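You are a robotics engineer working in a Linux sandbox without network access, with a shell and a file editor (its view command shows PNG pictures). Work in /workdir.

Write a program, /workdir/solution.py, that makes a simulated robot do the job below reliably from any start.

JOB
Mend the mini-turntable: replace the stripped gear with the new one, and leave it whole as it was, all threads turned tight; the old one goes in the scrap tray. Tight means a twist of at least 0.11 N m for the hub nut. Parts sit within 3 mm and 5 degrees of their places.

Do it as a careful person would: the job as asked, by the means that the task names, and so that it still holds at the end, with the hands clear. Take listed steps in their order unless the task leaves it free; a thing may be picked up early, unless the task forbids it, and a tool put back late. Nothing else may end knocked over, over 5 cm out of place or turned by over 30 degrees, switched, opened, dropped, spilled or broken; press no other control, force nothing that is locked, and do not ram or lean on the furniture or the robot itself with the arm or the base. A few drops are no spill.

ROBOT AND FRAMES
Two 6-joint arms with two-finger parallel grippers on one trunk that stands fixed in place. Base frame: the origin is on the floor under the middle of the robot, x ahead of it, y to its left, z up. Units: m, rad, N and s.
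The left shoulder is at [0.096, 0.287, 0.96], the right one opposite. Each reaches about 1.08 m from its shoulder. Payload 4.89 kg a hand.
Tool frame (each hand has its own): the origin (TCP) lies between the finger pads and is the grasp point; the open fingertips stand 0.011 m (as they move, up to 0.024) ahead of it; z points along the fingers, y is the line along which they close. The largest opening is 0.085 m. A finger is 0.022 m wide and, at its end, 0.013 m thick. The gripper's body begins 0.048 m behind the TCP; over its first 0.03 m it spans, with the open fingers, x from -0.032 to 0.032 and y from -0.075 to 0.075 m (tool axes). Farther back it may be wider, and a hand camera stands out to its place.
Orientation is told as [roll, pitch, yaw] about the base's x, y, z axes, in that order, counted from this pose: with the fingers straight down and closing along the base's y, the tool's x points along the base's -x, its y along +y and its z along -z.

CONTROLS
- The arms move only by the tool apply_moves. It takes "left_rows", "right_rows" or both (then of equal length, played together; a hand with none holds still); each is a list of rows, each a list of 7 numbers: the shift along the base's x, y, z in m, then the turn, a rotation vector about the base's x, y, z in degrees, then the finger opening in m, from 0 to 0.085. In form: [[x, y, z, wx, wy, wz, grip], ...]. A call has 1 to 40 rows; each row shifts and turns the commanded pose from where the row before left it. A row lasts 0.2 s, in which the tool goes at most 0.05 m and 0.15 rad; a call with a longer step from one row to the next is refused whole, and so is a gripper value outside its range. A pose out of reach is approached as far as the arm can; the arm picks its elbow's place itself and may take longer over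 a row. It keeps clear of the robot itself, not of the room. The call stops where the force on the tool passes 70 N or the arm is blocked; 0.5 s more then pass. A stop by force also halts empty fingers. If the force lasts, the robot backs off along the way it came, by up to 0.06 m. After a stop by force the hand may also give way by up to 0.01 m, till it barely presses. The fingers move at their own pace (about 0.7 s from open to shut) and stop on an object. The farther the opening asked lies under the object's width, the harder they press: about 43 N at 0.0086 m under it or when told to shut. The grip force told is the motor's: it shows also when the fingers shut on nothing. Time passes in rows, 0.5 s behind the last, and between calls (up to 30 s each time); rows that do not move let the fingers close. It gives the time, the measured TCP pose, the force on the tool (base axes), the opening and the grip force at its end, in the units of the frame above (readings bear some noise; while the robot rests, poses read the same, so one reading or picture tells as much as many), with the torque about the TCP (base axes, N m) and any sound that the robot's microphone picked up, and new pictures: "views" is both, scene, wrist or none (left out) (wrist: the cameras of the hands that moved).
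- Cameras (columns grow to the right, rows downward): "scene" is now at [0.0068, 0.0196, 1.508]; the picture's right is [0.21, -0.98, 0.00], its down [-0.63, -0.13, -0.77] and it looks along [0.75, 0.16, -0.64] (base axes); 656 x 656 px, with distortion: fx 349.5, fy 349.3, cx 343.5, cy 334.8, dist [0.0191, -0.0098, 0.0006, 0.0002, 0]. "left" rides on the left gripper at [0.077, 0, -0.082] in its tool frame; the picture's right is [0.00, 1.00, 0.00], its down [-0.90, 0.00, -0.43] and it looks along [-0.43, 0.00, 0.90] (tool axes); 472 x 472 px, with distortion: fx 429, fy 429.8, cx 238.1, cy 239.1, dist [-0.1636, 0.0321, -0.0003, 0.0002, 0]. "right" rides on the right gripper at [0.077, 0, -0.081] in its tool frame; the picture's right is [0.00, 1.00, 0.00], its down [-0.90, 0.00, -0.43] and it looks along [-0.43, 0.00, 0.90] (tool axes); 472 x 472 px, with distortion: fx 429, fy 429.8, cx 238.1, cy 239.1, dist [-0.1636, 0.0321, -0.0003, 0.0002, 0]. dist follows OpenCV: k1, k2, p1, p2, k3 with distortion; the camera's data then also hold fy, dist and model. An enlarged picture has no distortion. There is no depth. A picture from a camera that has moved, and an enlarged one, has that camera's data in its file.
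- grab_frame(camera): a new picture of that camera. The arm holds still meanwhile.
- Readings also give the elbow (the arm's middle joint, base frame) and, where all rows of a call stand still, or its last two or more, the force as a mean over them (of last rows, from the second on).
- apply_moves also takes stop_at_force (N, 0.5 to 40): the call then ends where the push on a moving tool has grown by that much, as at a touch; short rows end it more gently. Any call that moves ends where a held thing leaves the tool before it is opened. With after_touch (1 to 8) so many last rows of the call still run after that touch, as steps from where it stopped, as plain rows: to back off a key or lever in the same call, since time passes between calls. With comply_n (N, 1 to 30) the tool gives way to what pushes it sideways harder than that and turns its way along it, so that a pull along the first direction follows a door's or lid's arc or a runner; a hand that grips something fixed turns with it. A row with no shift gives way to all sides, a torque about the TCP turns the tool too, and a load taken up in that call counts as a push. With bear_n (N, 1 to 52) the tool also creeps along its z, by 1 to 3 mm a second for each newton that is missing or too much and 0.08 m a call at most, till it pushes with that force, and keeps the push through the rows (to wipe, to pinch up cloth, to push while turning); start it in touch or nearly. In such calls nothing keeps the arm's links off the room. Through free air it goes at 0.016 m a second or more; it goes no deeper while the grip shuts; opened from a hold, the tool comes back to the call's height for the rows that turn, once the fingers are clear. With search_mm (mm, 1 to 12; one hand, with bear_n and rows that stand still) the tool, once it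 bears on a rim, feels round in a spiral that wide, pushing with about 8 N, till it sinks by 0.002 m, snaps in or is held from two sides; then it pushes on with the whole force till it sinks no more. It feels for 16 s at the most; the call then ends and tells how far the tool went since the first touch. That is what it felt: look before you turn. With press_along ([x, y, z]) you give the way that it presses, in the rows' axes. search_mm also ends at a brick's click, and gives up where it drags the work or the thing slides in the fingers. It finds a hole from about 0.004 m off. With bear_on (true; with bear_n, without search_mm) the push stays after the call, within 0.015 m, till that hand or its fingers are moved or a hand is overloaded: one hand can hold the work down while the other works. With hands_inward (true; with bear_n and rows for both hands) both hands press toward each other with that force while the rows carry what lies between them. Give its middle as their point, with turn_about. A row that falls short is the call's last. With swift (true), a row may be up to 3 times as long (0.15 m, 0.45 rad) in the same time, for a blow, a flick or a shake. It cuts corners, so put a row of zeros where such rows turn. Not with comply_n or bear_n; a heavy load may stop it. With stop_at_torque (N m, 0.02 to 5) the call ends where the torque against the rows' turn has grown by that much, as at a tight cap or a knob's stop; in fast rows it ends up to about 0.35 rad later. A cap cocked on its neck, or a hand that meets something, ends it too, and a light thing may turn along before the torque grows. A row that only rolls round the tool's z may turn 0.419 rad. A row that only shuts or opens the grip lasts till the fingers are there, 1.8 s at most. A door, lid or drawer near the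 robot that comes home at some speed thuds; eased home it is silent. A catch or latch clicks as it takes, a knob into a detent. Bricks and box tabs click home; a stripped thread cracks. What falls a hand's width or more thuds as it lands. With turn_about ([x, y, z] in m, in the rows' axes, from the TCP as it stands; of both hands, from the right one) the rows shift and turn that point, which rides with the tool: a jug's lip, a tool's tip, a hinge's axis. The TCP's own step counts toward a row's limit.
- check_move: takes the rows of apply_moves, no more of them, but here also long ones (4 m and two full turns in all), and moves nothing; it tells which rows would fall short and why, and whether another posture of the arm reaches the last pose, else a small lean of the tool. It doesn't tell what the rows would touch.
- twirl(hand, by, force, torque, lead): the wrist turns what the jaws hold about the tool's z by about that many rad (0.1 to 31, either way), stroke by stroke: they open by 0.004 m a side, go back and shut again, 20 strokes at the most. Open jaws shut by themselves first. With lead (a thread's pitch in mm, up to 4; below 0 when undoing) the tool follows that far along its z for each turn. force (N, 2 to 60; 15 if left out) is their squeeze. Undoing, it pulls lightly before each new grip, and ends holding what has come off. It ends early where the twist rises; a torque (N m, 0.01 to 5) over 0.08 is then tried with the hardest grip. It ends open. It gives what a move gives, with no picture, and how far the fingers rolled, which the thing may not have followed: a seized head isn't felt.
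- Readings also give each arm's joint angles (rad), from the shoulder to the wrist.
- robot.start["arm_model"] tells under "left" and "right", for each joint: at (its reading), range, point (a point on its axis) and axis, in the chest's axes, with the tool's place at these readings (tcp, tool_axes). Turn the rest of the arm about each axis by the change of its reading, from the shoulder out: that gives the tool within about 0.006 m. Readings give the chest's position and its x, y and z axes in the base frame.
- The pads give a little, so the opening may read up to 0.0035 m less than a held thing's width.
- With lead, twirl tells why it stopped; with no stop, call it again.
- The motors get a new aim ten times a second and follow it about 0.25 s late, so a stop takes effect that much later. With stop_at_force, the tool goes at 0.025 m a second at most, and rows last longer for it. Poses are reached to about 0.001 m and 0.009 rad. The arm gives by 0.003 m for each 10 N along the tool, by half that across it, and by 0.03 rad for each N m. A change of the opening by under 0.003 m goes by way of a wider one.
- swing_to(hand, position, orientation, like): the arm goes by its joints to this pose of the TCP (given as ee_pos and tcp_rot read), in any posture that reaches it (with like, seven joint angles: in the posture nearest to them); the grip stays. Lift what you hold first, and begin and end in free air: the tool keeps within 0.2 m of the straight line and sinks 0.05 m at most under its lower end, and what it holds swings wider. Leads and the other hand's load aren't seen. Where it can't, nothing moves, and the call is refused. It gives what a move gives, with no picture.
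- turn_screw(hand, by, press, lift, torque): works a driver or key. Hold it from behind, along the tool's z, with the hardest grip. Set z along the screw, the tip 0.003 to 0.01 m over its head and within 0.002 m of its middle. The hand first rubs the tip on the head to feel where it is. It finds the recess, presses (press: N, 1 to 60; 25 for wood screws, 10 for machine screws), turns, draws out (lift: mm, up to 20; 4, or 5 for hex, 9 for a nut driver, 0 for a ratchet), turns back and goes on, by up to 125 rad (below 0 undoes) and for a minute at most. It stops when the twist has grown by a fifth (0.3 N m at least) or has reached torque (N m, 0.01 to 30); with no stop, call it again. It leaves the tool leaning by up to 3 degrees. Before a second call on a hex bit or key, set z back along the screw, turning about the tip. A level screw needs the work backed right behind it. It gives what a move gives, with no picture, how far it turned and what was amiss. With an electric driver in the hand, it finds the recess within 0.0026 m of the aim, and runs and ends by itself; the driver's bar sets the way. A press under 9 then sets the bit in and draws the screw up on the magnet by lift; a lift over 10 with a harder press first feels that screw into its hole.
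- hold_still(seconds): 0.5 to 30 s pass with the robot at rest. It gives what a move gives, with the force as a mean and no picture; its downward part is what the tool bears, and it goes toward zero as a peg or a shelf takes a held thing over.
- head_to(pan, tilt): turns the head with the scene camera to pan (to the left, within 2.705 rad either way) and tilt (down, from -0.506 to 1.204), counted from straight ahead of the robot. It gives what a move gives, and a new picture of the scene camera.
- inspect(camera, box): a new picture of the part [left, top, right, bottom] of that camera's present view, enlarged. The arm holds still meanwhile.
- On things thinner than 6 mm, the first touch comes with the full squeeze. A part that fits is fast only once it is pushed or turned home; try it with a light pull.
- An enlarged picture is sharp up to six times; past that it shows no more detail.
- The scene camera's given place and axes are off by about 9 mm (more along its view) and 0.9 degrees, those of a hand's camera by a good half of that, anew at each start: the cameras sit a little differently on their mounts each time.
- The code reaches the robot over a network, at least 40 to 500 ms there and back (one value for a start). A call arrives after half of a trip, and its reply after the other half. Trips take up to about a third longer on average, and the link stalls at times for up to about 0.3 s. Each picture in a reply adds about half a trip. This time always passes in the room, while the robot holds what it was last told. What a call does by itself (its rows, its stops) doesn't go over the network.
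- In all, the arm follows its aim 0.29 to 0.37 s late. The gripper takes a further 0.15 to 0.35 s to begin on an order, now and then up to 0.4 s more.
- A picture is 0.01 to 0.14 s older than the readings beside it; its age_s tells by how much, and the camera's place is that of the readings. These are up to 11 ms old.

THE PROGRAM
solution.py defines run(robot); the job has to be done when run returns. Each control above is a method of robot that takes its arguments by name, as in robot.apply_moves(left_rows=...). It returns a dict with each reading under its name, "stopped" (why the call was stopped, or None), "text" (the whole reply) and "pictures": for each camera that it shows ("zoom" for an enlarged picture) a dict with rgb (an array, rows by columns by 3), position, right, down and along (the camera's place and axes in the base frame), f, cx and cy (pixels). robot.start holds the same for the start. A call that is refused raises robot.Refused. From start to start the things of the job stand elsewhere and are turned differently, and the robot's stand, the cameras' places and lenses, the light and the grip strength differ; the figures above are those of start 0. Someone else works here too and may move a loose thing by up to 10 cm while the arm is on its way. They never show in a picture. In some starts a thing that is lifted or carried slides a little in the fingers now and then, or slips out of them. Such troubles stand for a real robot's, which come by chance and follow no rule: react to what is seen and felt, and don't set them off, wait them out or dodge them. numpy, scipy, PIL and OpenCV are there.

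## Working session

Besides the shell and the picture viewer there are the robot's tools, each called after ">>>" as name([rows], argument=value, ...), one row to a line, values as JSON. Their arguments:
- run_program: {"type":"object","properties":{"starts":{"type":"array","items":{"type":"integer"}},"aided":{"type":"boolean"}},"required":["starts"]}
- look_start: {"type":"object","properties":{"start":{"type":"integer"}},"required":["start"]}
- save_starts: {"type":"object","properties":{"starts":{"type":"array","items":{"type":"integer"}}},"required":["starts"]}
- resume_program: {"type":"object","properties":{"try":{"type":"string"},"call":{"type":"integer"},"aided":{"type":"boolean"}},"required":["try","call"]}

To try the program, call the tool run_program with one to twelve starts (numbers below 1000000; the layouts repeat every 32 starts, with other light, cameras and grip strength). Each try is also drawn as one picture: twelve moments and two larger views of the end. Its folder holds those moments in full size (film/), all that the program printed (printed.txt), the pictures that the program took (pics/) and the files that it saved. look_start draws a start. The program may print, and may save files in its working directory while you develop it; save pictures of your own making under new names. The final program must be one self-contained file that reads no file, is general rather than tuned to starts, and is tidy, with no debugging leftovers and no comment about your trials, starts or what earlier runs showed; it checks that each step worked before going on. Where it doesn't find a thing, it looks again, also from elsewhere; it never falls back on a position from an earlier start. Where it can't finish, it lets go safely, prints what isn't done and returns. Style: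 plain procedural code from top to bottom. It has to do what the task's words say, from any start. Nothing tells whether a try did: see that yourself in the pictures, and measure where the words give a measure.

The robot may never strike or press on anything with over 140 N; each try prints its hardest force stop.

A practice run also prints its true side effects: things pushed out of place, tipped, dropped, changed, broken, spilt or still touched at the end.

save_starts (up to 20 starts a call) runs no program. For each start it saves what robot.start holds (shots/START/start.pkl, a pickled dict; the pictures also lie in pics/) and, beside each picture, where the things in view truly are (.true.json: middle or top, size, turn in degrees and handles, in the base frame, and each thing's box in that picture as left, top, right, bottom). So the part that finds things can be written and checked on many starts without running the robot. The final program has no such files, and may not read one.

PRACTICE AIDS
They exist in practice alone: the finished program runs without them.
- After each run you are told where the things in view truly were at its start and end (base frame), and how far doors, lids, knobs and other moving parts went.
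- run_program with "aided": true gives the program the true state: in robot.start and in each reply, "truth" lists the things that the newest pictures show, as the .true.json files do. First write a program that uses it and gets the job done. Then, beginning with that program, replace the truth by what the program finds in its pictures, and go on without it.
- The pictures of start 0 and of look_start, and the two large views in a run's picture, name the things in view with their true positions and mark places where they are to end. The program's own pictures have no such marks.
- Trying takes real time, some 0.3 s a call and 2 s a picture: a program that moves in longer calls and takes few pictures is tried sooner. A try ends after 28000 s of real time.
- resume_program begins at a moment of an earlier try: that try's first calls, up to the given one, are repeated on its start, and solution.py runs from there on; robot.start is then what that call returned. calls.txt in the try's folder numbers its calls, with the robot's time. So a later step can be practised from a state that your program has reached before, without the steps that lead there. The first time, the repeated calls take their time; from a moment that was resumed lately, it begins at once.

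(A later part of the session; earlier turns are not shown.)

```bash
cd /workdir && cat src/3_job.py
```

```text
# ---------------------------------------------------------------------------
# Looking
# ---------------------------------------------------------------------------

SURE, LIKELY, FAINT = 0.42, 0.33, 0.25  # qualities of a match from near, from afar and on the spindle
NUT_STANDS = 0.68  # higher, since a nut on its side also looks much like a standing one
BENCH_HEIGHT = 0.765  # only a first guess: the hand's camera measures the board's level
SPINDLE_TIP = 0.084
PILOT = 0.006  # how much higher the nut rests when it is off its thread
TRAY_FLOOR = 0.004
TOOTH = np.radians(15)

# Views for the camera's calibration: turn and lean of the hand, distance, and shift to the side.
CALIBRATION_VIEWS = [(0, 0, 0.23, 0), (0, -0.25, 0.22, 0.05), (0, 0.3, 0.22, -0.05), (1.3, 0, 0.21, 0),
                     (2.4, 0.1, 0.21, 0.03), (-1.3, -0.2, 0.22, -0.03), (-1.3, 0.3, 0.22, 0.04)]

SEARCH_VIEWS = [(0, -0.2), (1.3, -0.1), (-1.3, 0.1)]  # turn and lean of the hand

# The parts that can topple, with the range of the tilt at which they then lie.
TOPPLING = {"nut": (1.47, 1.67), "old gear": (TOPPLED, np.pi), "new gear": (TOPPLED, np.pi)}


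def look(job):
    """A view through the camera of the hand at work, without the fingers."""
    hand = job["hand"]
    picture = command(job, "grab_frame", camera=hand)["pictures"][hand]
    view = make_view(picture, hand_pose(job) @ job["cameras"][hand])
    return covered(view, [transform(hand_pose(job), corners) for corners in finger_solids(reading(job, "grip_width"))])


def solids_round(job, height, *left_out):
    """The solids of the known things that stand higher than this."""
    solids = [transform(pose, corners) for name, pose in job["things"].items() if name not in left_out
              for corners in SHAPES[name]["solids"]]
    return [corners for corners in solids if corners[:, 2].max() > height]


def unhidden(job, view, name, pose):
    """The view without what stands higher than the thing."""
    return covered(view, solids_round(job, pose[2, 3] + top_of(name) + 0.001, name))


def look_at(job, target, turn=0.0, lean=0.0, distance=0.23, aside=0.0):
    """Aim the hand's camera at a place and look; a far place is seen more from the side."""
    hand = job["hand"]
    place = offset(*target[:3, 3], yaw=bearing(job, hand, target))
    aimed = offset(yaw=turn) @ offset(pitch=lean) @ offset(0.077 - 0.36 * distance, aside, 0.93 * distance - 0.082)
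    for slant in np.arange(0, 1.0, 0.1):
        pose = place @ offset(pitch=-slant) @ aimed
        lowest = transform(pose, hand_points(WIDE_OPEN))[:, 2].min()
        pose = raised(pose, max(0, job["level"] + TRAVEL_HEIGHT - 0.012 - lowest))
        if can_reach(job, hand, pose):
            travel_to(job, pose)
            return look(job)
    return None


def calibrate(job, shape, guess, middle):
    """Find how the camera of the hand at work sits, from views of one thing. Gives the thing's pose."""
    set_grip(job, WIDE_OPEN)
    for turn_all in (0, 0.5):
        views, seeds = [], []
        for turn, lean, distance, aside in CALIBRATION_VIEWS:
            view = look_at(job, raised(guess, middle), turn - turn_all, lean, distance, aside)
            if view is None:
                continue
            seed, score = match_wide(view, shape, guess, 0.03 if seeds else 0.12, rise=0.012)
            if score > SURE:
                seed = seed @ offset(yaw=wrapped(yaw_of(seed) - yaw_of(guess), shape["period"] or 7)
                                     + yaw_of(guess) - yaw_of(seed))
                guess = guess if seeds else seed
                views.append(view)
                seeds.append(seed)
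        if len(views) >= 5:
            pose, mount, miss = fit(views, shape, guess, [0.03, 0.03, 0.03, 0, 0, 0.1 * bool(shape["period"])],
                                    (3, 4, 3, 2, 2), [0.007] * 3 + [0.015] * 3, seeds)
            if miss < 0.7:
                job["cameras"][job["hand"]] = job["cameras"][job["hand"]] @ mount
                job["calibrated"].append(job["hand"])
                return pose
    raise RuntimeError(f"the {job['hand']} hand's camera could not be calibrated")


def find_board(job):
    """The rough pose of the turntable's frame, from the scene camera."""
    pan, tilt = job["readings"]["head pan, tilt"]
    for attempt, aside in enumerate((0, 0, 0.5, -0.5, 1.0, -1.0)):
        if attempt == 1:
            use_hand(job, "right")
            park(job)
        picture = command(job, "head_to", pan=pan + aside, tilt=tilt)["pictures"]["scene"]
        view = make_view(picture, camera_pose(picture))
        pose, _ = match_wide(view, SHAPES["turntable"], offset(0.7, 0.6 * np.sin(pan + aside), BENCH_HEIGHT), 0.6)
        turned = [match_near(view, SHAPES["board"], pose @ offset(yaw=quarter * np.pi / 2), 0.006, 0.1)
                  for quarter in range(4)]
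        pose, score = max(turned, key=lambda pair: pair[1])
        if score > 0.55:
            return pose
    raise RuntimeError("the turntable was not found")


def survey(job):
    """Find the turntable, choose the main hand, calibrate its camera and find the gear and the tray."""
    rough = find_board(job)
    job["level"] = rough[2, 3]
    job["main"], helper = sorted(HANDS, key=lambda hand: apart(arm_root(job, hand), rough))
    take_up(job, helper)
    use_hand(job, job["main"])
    axis = calibrate(job, SHAPES["top"], rough, 0.06)
    job["level"] = axis[2, 3]
    things = job["things"]
    things.update({name: raised(axis, SEATS[name]) for name in ("nut", "platter")})
    for turn in (0, 0.8, -0.8):
        view = look_at(job, raised(axis, 0.02), turn, distance=0.3)
        frame, score = match_near(unhidden(job, view, "frame", axis), SHAPES["frame"], axis) if view else (axis, 0)
        if score > SURE:
            break
    else:
        raise RuntimeError("the turntable's frame was not found")
    things["frame"] = frame
    things["base"] = offset(*axis[:3, 3], yaw=yaw_of(frame))
    things.update({name: raised(things["base"], SEATS[name]) for name in STACK})
    search(job, ["new gear", "tray"], frame @ offset(x=0.2))


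def on_spindle(job, pose):
    return apart(pose, job["things"]["base"]) < 0.005 and tilt_of(pose) < 0.07


def match_on_spindle(job, view, name, yaw):
    """A part's pose on the spindle, seated or not, and the match's quality."""
    base, shape = job["things"]["base"], SHAPES[name]
    seat = offset(*base[:3, 3], yaw=yaw) @ offset(z=SEATS[name])
    view = unhidden(job, view, name, raised(seat, 0.008))
    poses = grid(raised(seat, 0.008), z=(0.008, 0.001), yaw=(shape["period"] / 2, np.radians(2.5)))
    pose = fit([view], shape, ranked(view, shape["edges"], poses, 1.5)[0],
               [0.0001, 0.0001, 0.002, 0, 0, 0.1 * bool(shape["period"])], (3, 2, 2))[0]
    if pose[2, 3] < seat[2, 3] + 0.003:
        return match_near(view, shape, raised(pose, seat[2, 3] - pose[2, 3]), 0.002, 0.05)
    return pose, quality(view, shape, pose)


def match_on_bench(job, view, name, near):
    """The pose of a loose thing that stands on the board, and the match's quality."""
    frame = job["things"]["frame"]
    centre = offset(*near[:2, 3], job["level"], yaw=yaw_of(frame))

    def on_board(poses):
        local = transform(np.linalg.inv(frame), poses[:, :3, 3])
        return (gaps(local, [solid(BOARD_OUTLINE, 0, 0)]) < 0.005) & (abs(local[:, :2]).max(axis=1) > 0.09)

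    return match_wide(view, SHAPES[name], centre, 0.26, allowed=on_board)


def search(job, names, near):
    """Look for things that stand on the board: round a place, and then all over it."""
    use_hand(job, job["main"])
    set_grip(job, WIDE_OPEN)
    frame = job["things"]["frame"]
    places = [(offset(*near[:2, 3], job["level"]), 0, 0.34)]
    places += [(frame @ offset(x, -0.02), 0, 0.34) for x in (0.22, 0, -0.22)]
    places += [(frame @ offset(x, y), turn, 0.27) for y, turn in ((-0.09, 0.9), (0.05, -0.9))
               for x in (-0.25, -0.09, 0.09, 0.25)]
    missing = list(names)
    for place, turn, distance in places:
        view = look_at(job, place, turn, distance=distance)
        for name in list(missing) if view else []:
            pose, score = match_on_bench(job, view, name, place)
            if score >= LIKELY:
                job["things"][name] = pose
                missing.remove(name)
        if not missing:
            return
    raise RuntimeError("not found: " + ", ".join(missing))


def lies_flat(job, pose):
    return tilt_of(pose) < 0.06 and abs(pose[2, 3] - job["level"]) < 0.002


def top_of(name):
    return SHAPES[name]["edges"][:, 2].max()


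def shows_neck(views, nut):
    near = grid(nut, x=(0.001, 0.0005), y=(0.001, 0.0005))
    return np.median([likeness(view, edge_field(view, 0.8), NUT_NECK, near).max() for view in views]) > 0.55


def match_lost(job, views, name, centre):
    """The pose of a part that may lie in any way near a place, or None."""
    shape = dict(SHAPES[name], colour=job["colours"].get(name, SHAPES[name]["colour"]))
    step = max(0.003, radius_of(shape) / 8)
    places = grid(centre, x=(0.12, step), y=(0.12, step), z=(0.048, step))
    pose, score = match_fallen(views, shape, places, (0, TOPPLED))
    if name in TOPPLING:
        outline = outline_fit(views, [silhouette(view, shape) for view in views], shape, pose[None])[0]
        if score < (NUT_STANDS if name == "nut" else LIKELY) or outline < 0.6:
            pose, score = match_fallen(views, shape, places, TOPPLING[name])
            score *= score > 0.72
    if name == "nut" and tilt_of(pose) < TOPPLED and shows_neck(views, pose):
        pose = pose @ offset(z=top_of(name), pitch=np.pi)
    points = transform(pose, part_points(name))
    hovers = min(gaps(points, solids_round(job, job["level"])).min(), points[:, 2].min() - job["level"])
    return pose if score >= LIKELY and hovers < 0.008 else None


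def search_lost(job, name):
    """Look for a part from three sides: round the place where it was lost, then all over the bench."""
    use_hand(job, job["main"])
    set_grip(job, WIDE_OPEN)
    lost_at, frame = job["lost at"], job["things"]["frame"]
    places = [frame @ offset(x, y) for x in (-0.4, -0.2, 0, 0.2, 0.4) for y in (-0.1, 0.12)]
    places = [lost_at] + sorted(places, key=lambda place: apart(place, lost_at))
    for turn_all, near in [(turn, place) for turn in (0, 0.6) for place in places]:
        centre = offset(*near[:2, 3], job["level"] + 0.035)
        views = [look_at(job, centre, turn + turn_all, lean, 0.27) for turn, lean in SEARCH_VIEWS]
        views = [view for view in views if view]
        pose = match_lost(job, views, name, centre) if len(views) > 1 else None
        if pose is None:
            continue
        if tilt_of(pose) > TOPPLED:
            heading = np.arctan2(-pose[1, 2], -pose[0, 2])
            pose = offset(*pose[:3, 3], yaw=heading) @ offset(pitch=-tilt_of(pose))
        elif not SHAPES[name]["period"]:
            pose = pose @ offset(yaw=yaw_of(lost_at) - yaw_of(pose))
        if lies_flat(job, pose) or on_spindle(job, pose):
            pose = offset(*pose[:3, 3], yaw=yaw_of(pose))
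        job["things"][name] = pose
        return
    raise RuntimeError(f"the {name} is lost")


def forget(job, name):
    job["lost at"] = job["things"].pop(name)


def confirm(job, name, view):
    """Bring a thing's pose up to date from a view; a thing that is not there is forgotten."""
    expected, shape = job["things"][name], SHAPES[name]
    if on_spindle(job, expected):
        if name != "platter":
            check_axis(job, view)
        pose, score = match_on_spindle(job, view, name, yaw_of(expected))
    else:
        pose, score = match_near(unhidden(job, view, name, expected), shape, expected, 0.006, np.pi / 6)
    if score < (FAINT if on_spindle(job, pose) else NUT_STANDS if name == "nut" else SURE):
        forget(job, name)
        raise RuntimeError(f"the {name} is not where it was expected")
    if shape["period"]:
        turned = yaw_of(pose) - yaw_of(expected)
        pose = pose @ offset(yaw=wrapped(turned, shape["period"]) - turned)
    if name in TOPPLING and job["hand"] == job["main"]:
        job["colours"].setdefault(name, colour_at(view, shape, pose))
    job["things"][name] = pose


def check_hold(job, view):
    """Measure how the held part sits in the fingers. Gives whether it sits as it was taken."""
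    shape, tool, hold = SHAPES[job["held"]], hand_pose(job), job["hold"]
    pose, score = match_near(view, shape, tool @ hold, 0.002, 0)
    pads = tool @ offset(z=-0.015)
    slides = grid(pads, x=(0.014, 0.0008), z=(0.01, 0.001), pitch=(0.5, 0.05)) @ np.linalg.inv(pads) @ tool @ hold
    slid = ranked(view, open_edges(view, shape, tool @ hold), slides, 1.5)[0]
    slid = fit([view], shape, slid, [0.002, 0.002, 0.002, 0.05, 0.05, 0], (3, 2, 2))[0]
    if quality(view, shape, slid) > max(score + 0.15, LIKELY):
        job["hold"] = np.linalg.inv(tool) @ slid
        return False
    if score < LIKELY:
        return False
    job["hold"] = np.linalg.inv(tool) @ pose
    return apart(pose, tool @ hold) < 0.0015


def check_axis(job, view):
    """Measure the spindle's place anew, since the base has some play in its frame."""
    things, name = job["things"], job["held"]
    guide = "platter" if "platter" in things and on_spindle(job, things["platter"]) else "base"
    held = [transform(hand_pose(job) @ job["hold"], corners) for corners in SHAPES[name]["solids"]] if name else []
    view = covered(unhidden(job, view, guide, things[guide]), held)
    pose, score = match_near(view, SHAPES[guide], things[guide], 0.003)
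    if score > 0.55 and name != "platter":
        things["base"][:2, 3] = pose[:2, 3]


# ---------------------------------------------------------------------------
# Choosing grips and places
# ---------------------------------------------------------------------------

STACK = ("nut", "platter", "ring", "bridge", "old gear")
ALL_ROUND = np.radians(sorted(range(-150, 181, 30), key=abs))
LEANS = (0, 0.2, -0.2, 0.4, 0.6, 0.75)  # of the hand, its camera going up
LEAN_LIMITS = (-0.45, 0.8)  # past these the camera or the wrist comes too near the bench

# width: between the pads. opening: to come down with. height: of the TCP over the part's foot.
# headings: of the hand on the part. fits: the turns at which the part fits its seat.
# tries: turns to try, in degrees, where it does not go down. spot: where on the board it is best laid.
GEAR_GRIP = dict(width=0.020, opening=0.040, height=0.036, headings=np.radians(range(30, 360, 60)),
                 fits=np.radians([0, 60, -60, 120, -120, 180]), tries=[0, 3, -3, 6, -6], spot=(0, -0.13))
GRIPS = {
    "nut": dict(width=0.024, opening=0.040, height=0.026, headings=ALL_ROUND, fits=ALL_ROUND,
                tries=[0, 0], spot=(-0.2, 0.095)),
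    "platter": dict(width=0.040, opening=0.060, height=0.030, headings=ALL_ROUND, fits=GEAR_GRIP["fits"],
                    tries=sorted(range(-28, 33, 4), key=abs), spot=(-0.25, -0.08)),
    "ring": dict(width=0.054, opening=0.068, height=0.021, headings=ALL_ROUND, fits=ALL_ROUND,
< truncated lines 308-529 >
...RIPS[job["held"]]["width"]), transform(job["hold"], part_points(job["held"]))])
    points = transform(tool, points)
    rise = job["level"] + OVER_BOARD - points[:, 2].min()
    for corners in solids_round(job, job["level"]):
        near = gaps(points - [0, 0, 1], [corners]) < BESIDE_THINGS
        if near.any():
            rise = max(rise, corners[:, 2].max() + OVER_THINGS - points[near, 2].min())
    return rise


def lift(job):
    """Lift the held part off the spindle, or off whatever it lies on."""
    rise = carrying_rise(job, job["aim"])
    if rise > 0.003 and feel_to(job, raised(job["aim"], rise), 12) > 0.005:
        raise RuntimeError("it is held down")


def carry_over(job, tool):
    """Carry the held part to above a pose of the hand, low, so that it cannot fall far."""
    for leg in legs_to(job, raised(tool, carrying_rise(job, tool))):
        way = [job["aim"]] + way_to(job, leg, 0.015)
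        least = np.array([pose[2, 3] + carrying_rise(job, pose) for pose in way])
        rows_apart = abs(np.arange(len(way)) - np.arange(len(way))[:, None])
        heights = (least - 0.025 * rows_apart).max(axis=1)
        way = [raised(pose, height - pose[2, 3]) for pose, height in zip(way, heights)]
        stopped = follow(job, way_to(job, way[0], 0.025) + way[1:])
        if stopped:
            raise RuntimeError(stopped)


def release(job):
    """Open the fingers and note the part where the hand has put it."""
    name, part = job["held"], hand_pose(job) @ job["hold"]
    height = part[2, 3] if on_spindle(job, part) else job["level"] + TRAY_FLOOR * in_tray(job, name, part)
    job["things"][name] = offset(*part[:2, 3], height, yaw=yaw_of(part))
    job["held"] = None
    set_grip(job, GRIPS[name]["opening"])


def seat_part(job, seat):
    """Slide the held part down the spindle. Where it sticks, feel round in a spiral, then try it turned."""
    grip = np.linalg.inv(job["hold"])
    height = (seat @ grip)[2, 3]
    over = job["level"] + SPINDLE_TIP + 0.005 - seat[2, 3]
    for turn in np.radians(GRIPS[job["held"]]["tries"]):
        go_to(job, seat @ offset(z=over, yaw=turn) @ grip, 0.001)
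        if feel_to(job, seat @ offset(z=-0.002, yaw=turn) @ grip, TOUCH, 0.002) == 0:
            return
        while hand_pose(job)[2, 3] > height + 0.002:
            before = hand_pose(job)[2, 3]
            follow(job, [job["aim"]], bear_n=8, search_mm=3)
            job["aim"] = hand_pose(job)
            if job["aim"][2, 3] > before - 0.0015:
                break
            seat = offset(*(job["aim"] @ job["hold"] - seat)[:2, 3]) @ seat
        else:
            return
        over = job["aim"][2, 3] - height + 0.005
        go_to(job, seat @ offset(z=over, yaw=turn) @ grip)
    raise RuntimeError("it does not go down to its seat")


def set_down(job, goal):
    """Lower the held part until it stands on the board or in the tray."""
    short = feel_to(job, raised(goal, -0.002) @ np.linalg.inv(job["hold"]), TOUCH, 0.003)
    if short > 0.015:
        job["blocked"].append(transform(goal, SHAPES[job["held"]]["solids"][0]))
        raise RuntimeError("something is in its way")


def lay(job, destination):
    """Bring the held part to the spindle, the tray or the board, let go and look at it.

    A part that was found toppled may settle in any way, so it is to be looked for afresh.
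    """
    name = job["held"]
    lift(job)
    goals = goals_for(job, name, destination)
    goal = choose_goal(job, job["hand"], name, job["hold"], goals, hand_pose(job))
    if goal is None:
        raise RuntimeError(f"it cannot be brought to the {destination}")
    carry_over(job, goal @ np.linalg.inv(job["hold"]))
    if destination == "spindle":
        view = look(job)
        if not check_hold(job, view):
            raise RuntimeError("it has slid in the fingers")
        check_axis(job, view)
        seat_part(job, offset(*(job["things"]["base"] - goal)[:2, 3]) @ goal)
    else:
        set_down(job, goal)
    release(job)
    back_away(job)
    if job["toppled"]:
        forget(job, name)
        return
    view = look(job)
    confirm(job, name, view)
    if destination == "tray":
        confirm(job, "tray", view)


def let_go(job):
    """After a mishap: lay a held part on the board, open the fingers and lift the hand."""
    try:
        if job["held"]:
            lay(job, "board")
    except RuntimeError as trouble:
        print("While laying it on the board:", trouble)
        if job["held"]:
            feel_to(job, raised(job["aim"], job["level"] - job["aim"][2, 3]), TOUCH)
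            release(job)
    set_grip(job, max(0.04, min(WIDE_OPEN, reading(job, "grip_width") + 0.012)))
    back_away(job)


def lies_at(job, name, part, destination):
    if destination == "spindle":
        return on_spindle(job, part) and part[2, 3] < job["level"] + SEATS[name] + PILOT * (name == "nut") + 0.0025
    if destination == "tray":
        return in_tray(job, name, part)
    return lies_flat(job, part)


def pick_up(job, name, destination):
    """Take a part. Gives where this grip can bring it: the destination, or else the board."""
    part = job["things"][name]
    choice = None if lies_askew(job, part) else choose_grip(job, name, destination)
    if choice is None:
        destination, choice = "board", choose_grip(job, name, "board")
    if choice is None:
        missed(job, name, "no hand can get at it")
    hand, grip = choice
    use_hand(job, hand)
    if hand not in job["calibrated"] and lies_flat(job, part):
        job["things"][name] = calibrate(job, SHAPES[name], part, 0.015)
    come_down_on(job, name, grip)
    shut_on(job, name, grip)
    return destination


def locate(job, name):
    """A part's pose. If it is not known, or the tray's is not, it is looked for."""
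    if "tray" not in job["things"]:
        search(job, ["tray"], job["lost at"])
    if name not in job["things"]:
        search_lost(job, name)
    return job["things"][name]


def carry(job, name, destination):
    """Bring a part to the spindle, the tray or the board, and see that it is there."""
    for _ in range(15):
        if not job["held"] and lies_at(job, name, locate(job, name), destination):
            return
        try:
            lay(job, destination if job["held"] else pick_up(job, name, destination))
        except RuntimeError as trouble:
            print(f"{name}: {trouble}; trying again")
            let_go(job)
    raise RuntimeError(f"the {name} could not be brought to the {destination}")


# ---------------------------------------------------------------------------
# Turning the platter and the hub nut
# ---------------------------------------------------------------------------

SOCKET_PLAY = np.radians(4.5)  # of the platter on the gear's hub, to either side
PITCH = 0.001
TIGHT = 0.16  # N m, safely over the 0.11 asked for


def reach_round(job, name):
    """Bring the main hand's open fingers round the platter's hub or the nut on the spindle."""
    part = locate(job, name)
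    use_hand(job, job["main"])
    come_down_on(job, name, offset(z=GRIPS[name]["height"], yaw=bearing(job, job["hand"], part) - yaw_of(part)))


def turn_platter(job, by, **options):
    """Turn the hand slowly about the platter's axis. Gives why that was stopped, or None."""
    platter = job["things"]["platter"]
    grip = np.linalg.inv(platter) @ job["aim"]
    turns = np.linspace(0, by, int(abs(by) / 0.012) + 2)[1:]
    return follow(job, [platter @ offset(yaw=turn) @ grip for turn in turns], **options)


def centre_platter(job):
    """Feel for both ends of the platter's play, since no picture shows its turn, and leave it midway.

    On the way back it goes past the middle, to bring the gear to the middle of its own play.
    """
    reach_round(job, "platter")
    set_grip(job, 0)
    if not holding(job, "platter"):
        raise RuntimeError("the fingers did not get hold of the platter")
    ends = []
    for way in (1, -1):
        if not turn_platter(job, way * np.radians(22), stop_at_torque=0.1):
            raise RuntimeError("the platter does not engage the gear")
        ends.append(yaw_of(hand_pose(job)))
        turn_platter(job, -way * SOCKET_PLAY)
    turn_platter(job, wrapped(ends[0] - ends[1]) / 2)
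    turn_platter(job, -SOCKET_PLAY)
    set_grip(job, GRIPS["platter"]["opening"])
    back_away(job)


def turn_nut(job, by, rise, **options):
    """Twirl the nut, which stands so far over its seat. Gives why that stopped and the nut's travel."""
    nut = job["things"]["nut"]
    height = job["level"] + SEATS["nut"] + np.clip(rise, 0, PILOT) + GRIPS["nut"]["height"]
    go_to(job, offset(*nut[:2, 3], height, yaw=bearing(job, job["hand"], nut)), 0.0015)
    lead = float(1000 * PITCH * np.sign(by))
    reply = command(job, "twirl", hand=job["hand"], by=by, force=30, lead=lead, **options)
    job["grip"], job["aim"] = GRIPS["nut"]["opening"], hand_pose(job)
    return str(reply["stopped"]), abs(reply["fingers rolled"]) * PITCH / (2 * np.pi)


def screw_off(job):
    """Undo the hub nut until it comes off its thread; it is then held."""
    reach_round(job, "nut")
    rise, grip = 0.0, offset(z=GRIPS["nut"]["height"])
    for _ in range(6):
        why, travel = turn_nut(job, -14, rise)
        rise += travel
        if "come off" in why:
            job["things"]["nut"] = hand_pose(job) @ np.linalg.inv(grip)
            shut_on(job, "nut", grip)
            return
    raise RuntimeError("it does not come off")


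def screw_on(job):
    """Screw the hub nut down until its twist rises. Gives whether it is then tight and down on the platter."""
    reach_round(job, "nut")
    rise, tight = PILOT, False
    for _ in range(6):
        why, travel = turn_nut(job, 14, rise, torque=TIGHT)
        rise, tight = rise - travel, "torque asked for" in why
        if tight:
            break
    back_away(job)
    confirm(job, "nut", look(job))
    return tight and job["things"]["nut"][2, 3] < job["level"] + SEATS["nut"] + 0.002


def undo_nut(job):
    for _ in range(4):
        nut = locate(job, "nut")
        try:
            if on_spindle(job, nut):
                screw_off(job)
            return
        except RuntimeError as trouble:
            print(f"nut: {trouble}; trying again")
            let_go(job)
    raise RuntimeError("the hub nut could not be undone")


def fasten_nut(job):
    """Set the nut on the spindle, centre the platter under it and screw the nut tight."""
    for _ in range(4):
        carry(job, "nut", "spindle")
        try:
            centre_platter(job)
            if screw_on(job):
                return
            print("nut: it did not get tight on the platter; starting it afresh")
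            screw_off(job)
        except RuntimeError as trouble:
            print(f"nut: {trouble}; trying again")
            let_go(job)
    raise RuntimeError("the hub nut could not be tightened")


# ---------------------------------------------------------------------------
# The job
# ---------------------------------------------------------------------------


def new_job(robot):
    chest = offset(*robot.start["chest position"])
    chest[:3, :3] = np.array(robot.start["chest axes"]).T
    job = {
        "robot": robot, "readings": dict(robot.start), "arms": robot.start["arm_model"], "chest": chest,
        "main": None,           # the hand that works on the turntable
        "tray hand": None,      # the hand that laid the old gear in the tray
        "hand": None,           # the hand at work,
        "aim": None,            # the pose that it was last sent to,
        "grip": None,           # the opening last asked of it,
        "held": None,           # the name of the part in it,
        "hold": None,           # that part's pose in the hand's frame,
        "toppled": False,       # and whether that part was found toppled
        "cameras": {},          # each hand's camera in the hand's frame
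        "calibrated": [],       # the hands for which that has been measured
        "level": BENCH_HEIGHT,  # of the board's top
        "things": {},           # their poses as last seen
        "colours": {},          # of the small parts in this light
        "homes": {},            # where the parts belong on the spindle
        "lost at": None,        # the last known pose of a thing that is missing
        "blocked": [],          # solids on the board where a part could not be set down
        "misses": [],           # poses of the hand at which a grip failed
    }
    for hand in HANDS:
        take_up(job, hand)
        job["cameras"][hand] = np.linalg.inv(hand_pose(job)) @ camera_pose(robot.start["pictures"][hand])
    return job


def take_apart(job):
    job["homes"]["nut"] = job["things"]["nut"]
    undo_nut(job)
    for name in ("nut", "platter", "ring", "bridge"):
        carry(job, name, "board")


def scrap_old_gear(job):
    carry(job, "old gear", "tray")
    job["tray hand"] = job["hand"]


def put_together(job):
    """The new gear's teeth go in line with the frame, and the platter's socket follows the gear's hub."""
    things, homes = job["things"], job["homes"]
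    old_turn = yaw_of(homes["old gear"])
    homes["new gear"] = offset(yaw=old_turn - wrapped(old_turn - yaw_of(things["frame"]), TOOTH))
    carry(job, "new gear", "spindle")
    homes["platter"] = homes["platter"] @ offset(yaw=wrapped(yaw_of(things["new gear"]) - old_turn, np.pi / 3))
    for name in ("bridge", "ring", "platter"):
        carry(job, name, "spindle")


def check_scrap(job):
    """See that the old gear still lies in the tray, and put it back if not."""
    use_hand(job, job["tray hand"])
    set_grip(job, WIDE_OPEN)
    view = look_at(job, job["things"]["old gear"])
    for name in ("tray", "old gear") if view else ():
        try:
            confirm(job, name, view)
        except RuntimeError as trouble:
            print(f"{name}: {trouble}; looking again")
    carry(job, "old gear", "tray")


STEPS = [
    ("finding the turntable, the new gear and the tray", survey),
    ("taking the turntable apart", take_apart),
    ("laying the stripped gear in the scrap tray", scrap_old_gear),
    ("putting the turntable together with the new gear", put_together),
    ("tightening the hub nut", fasten_nut),
    ("a last look at the scrap tray", check_scrap),
]


def run(robot):
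    job = new_job(robot)
    for number, (_, step) in enumerate(STEPS):
        try:
            step(job)
        except RuntimeError as trouble:
            print(f"Stopped: {trouble}.")
            print("Not done:", "; ".join(task for task, _ in STEPS[number:]))
            break
    else:
        print("Done: the new gear is in, the hub nut is tight and the stripped gear lies in the scrap tray.")
    for step in (let_go, park):
        try:
            step(job)
        except RuntimeError as trouble:
            print(f"While taking the hand away: {trouble}.")
```

```bash
cd /workdir && sed -n 305,532p src/3_job.py
```

```text
    "platter": dict(width=0.040, opening=0.060, height=0.030, headings=ALL_ROUND, fits=GEAR_GRIP["fits"],
                    tries=sorted(range(-28, 33, 4), key=abs), spot=(-0.25, -0.08)),
    "ring": dict(width=0.054, opening=0.068, height=0.021, headings=ALL_ROUND, fits=ALL_ROUND,
                 tries=[0, 0], spot=(-0.27, 0.045)),
    "bridge": dict(width=0.054, opening=0.068, height=0.021, headings=(0, np.pi), fits=(0, np.pi),
                   tries=[0, 1, -1, 2, -2], spot=(-0.163, 0.025)),
    "old gear": GEAR_GRIP,
    "new gear": GEAR_GRIP,
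}


def gaps(points, solids):
    """How far each point is from the nearest of some upright solids."""
    nearest = np.full(len(points), np.inf)
    for corners in solids:
        outline = cv2.convexHull(np.float32(corners[:, :2]))[:, 0]
        sides = np.roll(outline, -1, axis=0) - outline
        outward = sides[:, ::-1] * [1, -1] / (np.linalg.norm(sides, axis=1, keepdims=True) + 1e-9)
        beside = (points[:, :2] @ outward.T - (outline * outward).sum(axis=1)).max(axis=1)
        nearest = np.minimum(nearest, np.maximum(beside, points[:, 2] - corners[:, 2].max()))
    return nearest


def hand_points(opening):
    """Points all through the hand, in its own frame."""
    points = []
    for corners in finger_solids(opening) + HAND_BODY:
        bounds = zip(corners.min(axis=0), corners.max(axis=0))
        spans = [np.linspace(low, high, min(14, int((high - low) / 0.012) + 2)) for low, high in bounds]
        points.append(np.stack(np.meshgrid(*spans), axis=-1).reshape(-1, 3))
    return np.vstack(points)


def part_points(name):
    """Points all through a part, in its own frame."""
    outside = np.vstack([SHAPES[name]["edges"][::2, :3], *SHAPES[name]["solids"]])
    return np.vstack([outside, outside[::3] * [0.6, 0.6, 1], outside[::6] * [0.25, 0.25, 1]])


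def in_tray(job, name, pose):
    if "tray" not in job["things"]:
        return False
    points = transform(np.linalg.inv(job["things"]["tray"]) @ pose, part_points(name))
    return points[:, 2].min() < 0.012 and gaps(points - [0, 0, 1], SHAPES["tray"]["solids"][:1]).max() < 0


def opening_for(name, part):
    """The opening to come down with; it must pass the whole of a toppled gear."""
    return 0.062 if tilt_of(part) > TOPPLED else GRIPS[name]["opening"]


def room_at(job, name, part, tool):
    """The room that the open hand has at a pose, when the part lies at its own."""
    points = transform(tool, hand_points(opening_for(name, part)))
    ground = transform(part, part_points(name))[:, 2].min()
    if points[:, 2].min() < min(ground, job["level"]) - 0.001:
        return -1.0
    return gaps(points, solids_round(job, ground + 0.002, name)).min()


def can_work_at(job, hand, tool):
    return can_reach(job, hand, tool, above(tool, 0.03), hover_over(job, tool))


def free_spots(job, name):
    """Poses on the board with room for a part, the best first."""
    frame = job["things"]["frame"]
    spots = grid(offset(*GRIPS[name]["spot"]), x=(0.5, 0.02), y=(0.3, 0.02))
    spots = spots[np.argsort(np.linalg.norm(spots[:, :2, 3] - GRIPS[name]["spot"], axis=1))]
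    footprint = part_points(name) * [1, 1, 0]
    others = solids_round(job, job["level"], name) + job["blocked"]
    found = []
    for spot in spots:
        points = transform(spot, footprint)
        if gaps(points - [0, 0, 1], [solid(BOARD_OUTLINE, 0, 0)]).max() < -0.008:
            if gaps(transform(frame, points), others).min() > 0.016:
                found.append(frame @ spot)
        if len(found) == 16:
            break
    return found


def goals_for(job, name, destination):
    """The poses at which a part may end on the spindle, in the tray or on the board, the best first."""
    things = job["things"]
    if destination == "spindle":
        seat = offset(*things["base"][:3, 3], yaw=yaw_of(job["homes"][name]))
        return [seat @ offset(z=SEATS[name] + PILOT * (name == "nut"), yaw=turn) for turn in GRIPS[name]["fits"]]
    if destination == "tray":
        return [things["tray"] @ offset(z=TRAY_FLOOR, yaw=turn) for turn in ALL_ROUND]
    turns = GRIPS[name]["fits"] if name == "bridge" else ALL_ROUND
    return [spot @ offset(yaw=turn) for spot in free_spots(job, name) for turn in turns]


def resting(name, hold, goal):
    """The held part's pose at a goal. Where the hand cannot lean so far, it is tilted, and rights itself."""
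    tool = goal @ np.linalg.inv(hold)
    lean = np.arctan2(-tool[2, 0], tool[2, 2])
    tool = tool @ offset(pitch=np.clip(lean, *LEAN_LIMITS) - lean)
    points = np.vstack([hand_points(GRIPS[name]["width"]), transform(hold, part_points(name))])
    return raised(tool @ hold, goal[2, 3] - transform(tool, points)[:, 2].min())


def choose_goal(job, hand, name, hold, goals, start):
    """The pose to which the hand can bring a part that it holds so, or None.

    Of the goals at the best place, the one that asks the least turn from the hand's start is taken.
    """
    places = [tuple(goal[:2, 3].round(4)) for goal in goals]
    turns = [0 if on_spindle(job, goal) else abs(wrapped(yaw_of(goal) - yaw_of(start) - yaw_of(hold)))
             for goal in goals]
    for index in np.lexsort((turns, [places.index(place) for place in places])):
        goal = goals[index] if on_spindle(job, goals[index]) else resting(name, hold, goals[index])
        tool = goal @ np.linalg.inv(hold)
        if can_work_at(job, hand, tool) and room_at(job, name, goal, tool) > 0.003:
            return goal
    return None


def standing_grips(name, leans):
    """Poses of the hand on a standing part, each with its cost. The fingertips go equally deep in all."""
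    grip = GRIPS[name]
    for lean in leans:
        height = grip["height"] - 0.024 + 0.012 * np.cos(lean) + 0.011 * abs(np.sin(lean))
        for heading in grip["headings"]:
            yield offset(z=height, yaw=heading) @ offset(pitch=lean) @ offset(z=0.012), 2 * abs(lean)


def toppled_grips(name, part):
    """Poses of the hand on a toppled part, with the pads level; the cost is the tilt that the part keeps.

    Fingers that lean over a gear's disc take the hub nearer its end.
    """
    width = GRIPS[name]["width"]
    ground = transform(part, part_points(name))[:, 2].min()
    overhang = max(0, radius_of(SHAPES[name]) - width / 2)
    for heading, way in ((0, 1), (np.pi, -1)):
        for pitch in (-0.5, -0.25, 0, 0.25, 0.5, 0.75):
            lean = pitch + way * tilt_of(part)
            past_end = overhang * np.tan(np.clip(abs(lean) - np.pi / 2, 0, 1.3)) - 0.006
            pose = offset(z=top_of(name) + past_end, yaw=heading) @ offset(pitch=lean) @ offset(z=0.012)
            lowest = transform(part @ pose, np.vstack(finger_solids(width)))[:, 2].min()
            back = max(0, ground + 0.002 - lowest) / np.cos(pitch)
            if past_end < 0.005:
                yield pose @ offset(z=back), 4 * max(0.5, abs(lean - np.clip(lean, *LEAN_LIMITS)))


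def choose_grip(job, name, destination):
    """The hand, and its pose in the part's frame, that brings a part to a destination, or None.

    Work on the spindle is done upright with the main hand. Far places are reached by
    leaning the hand about the line of its pads, so that the part stays level.
    """
    part = job["things"][name]
    upright = destination == "spindle" or on_spindle(job, part)
    grips = toppled_grips(name, part) if tilt_of(part) > TOPPLED else standing_grips(name, [0] if upright else LEANS)
    options = []
    for pose, cost in grips:
        tool = part @ pose
        room = room_at(job, name, part, tool)
        if room < (0.003 if destination == "spindle" else -0.002):
            continue
        misses = sum(np.linalg.norm(step_between(tool, miss) * [1, 1, 1, 0.04, 0.04, 0.04]) < 0.01
                     for miss in job["misses"])
        cost += tilt_of(tool) + 2 * abs(tool[2, 1]) + misses + 60 * max(0, 0.012 - room) + 600 * max(0, 0.003 - room)
        for hand in [job["main"]] if upright else HANDS:
            twist = abs(wrapped(yaw_of(tool) - bearing(job, hand, part)))
            options.append((cost + 0.2 * twist + 1.5 * (hand != job["main"]), hand, pose))
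    goals = goals_for(job, name, destination)
    for _, hand, pose in sorted(options, key=lambda option: option[0]):
        if can_work_at(job, hand, part @ pose):
            if choose_goal(job, hand, name, np.linalg.inv(pose), goals, part @ pose) is not None:
                return hand, pose
    return None


# ---------------------------------------------------------------------------
# Taking, carrying and laying down
# ---------------------------------------------------------------------------

TOUCH = 4.0  # N
OVER_BOARD, OVER_THINGS, BESIDE_THINGS = 0.025, 0.015, 0.018  # the room kept round a carried part


def lies_askew(job, part):
    return not lies_flat(job, part) and not on_spindle(job, part)


def missed(job, name, why):
    """Note a grip that failed; the part is to be looked for afresh."""
    job["misses"].append(hand_pose(job))
    forget(job, name)
    raise RuntimeError(why)


def come_down_on(job, name, grip):
    """Bring the open fingers round a part. One that lies askew is less well known, so they go deeper."""
    job["grip"] = opening_for(name, job["things"][name])
    travel_to(job, hover_over(job, job["things"][name] @ grip))
    deeper = 0.003 * lies_askew(job, job["things"][name])
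    if not deeper:
        confirm(job, name, look(job))
    tool = job["things"][name] @ grip
    go_to(job, above(tool, 0.03))
    if feel_to(job, above(tool, -deeper), TOUCH) > 0.0035 + deeper:
        missed(job, name, "the fingers met something on their way down")
    if not deeper and apart(tool, hand_pose(job)) > 0.0008:
        go_to(job, offset(*(tool - job["aim"])[:2, 3]) @ job["aim"])


def shut_on(job, name, grip):
    """Shut the fingers on a part and note how it sits in them."""
    set_grip(job, 0)
    if not holding(job, name):
        missed(job, name, "the fingers did not get hold of it")
    part = job["things"].pop(name)
    if on_spindle(job, part):
        job["homes"].setdefault(name, part)
    job["held"], job["hold"], job["toppled"] = name, np.linalg.inv(grip), tilt_of(part) > TOPPLED
    job["hold"][[0, 2], 3] = (np.linalg.inv(hand_pose(job)) @ part)[[0, 2], 3]


def carrying_rise(job, tool):
    """How much higher than at this pose the hand must be to carry its part clear of everything."""
    points = np.vstack([hand_points(GRIPS[job["held"]]["width"]), transform(job["hold"], part_points(job["held"]))])
    points = transform(tool, points)
    rise = job["level"] + OVER_BOARD - points[:, 2].min()
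    for corners in solids_round(job, job["level"]):
```

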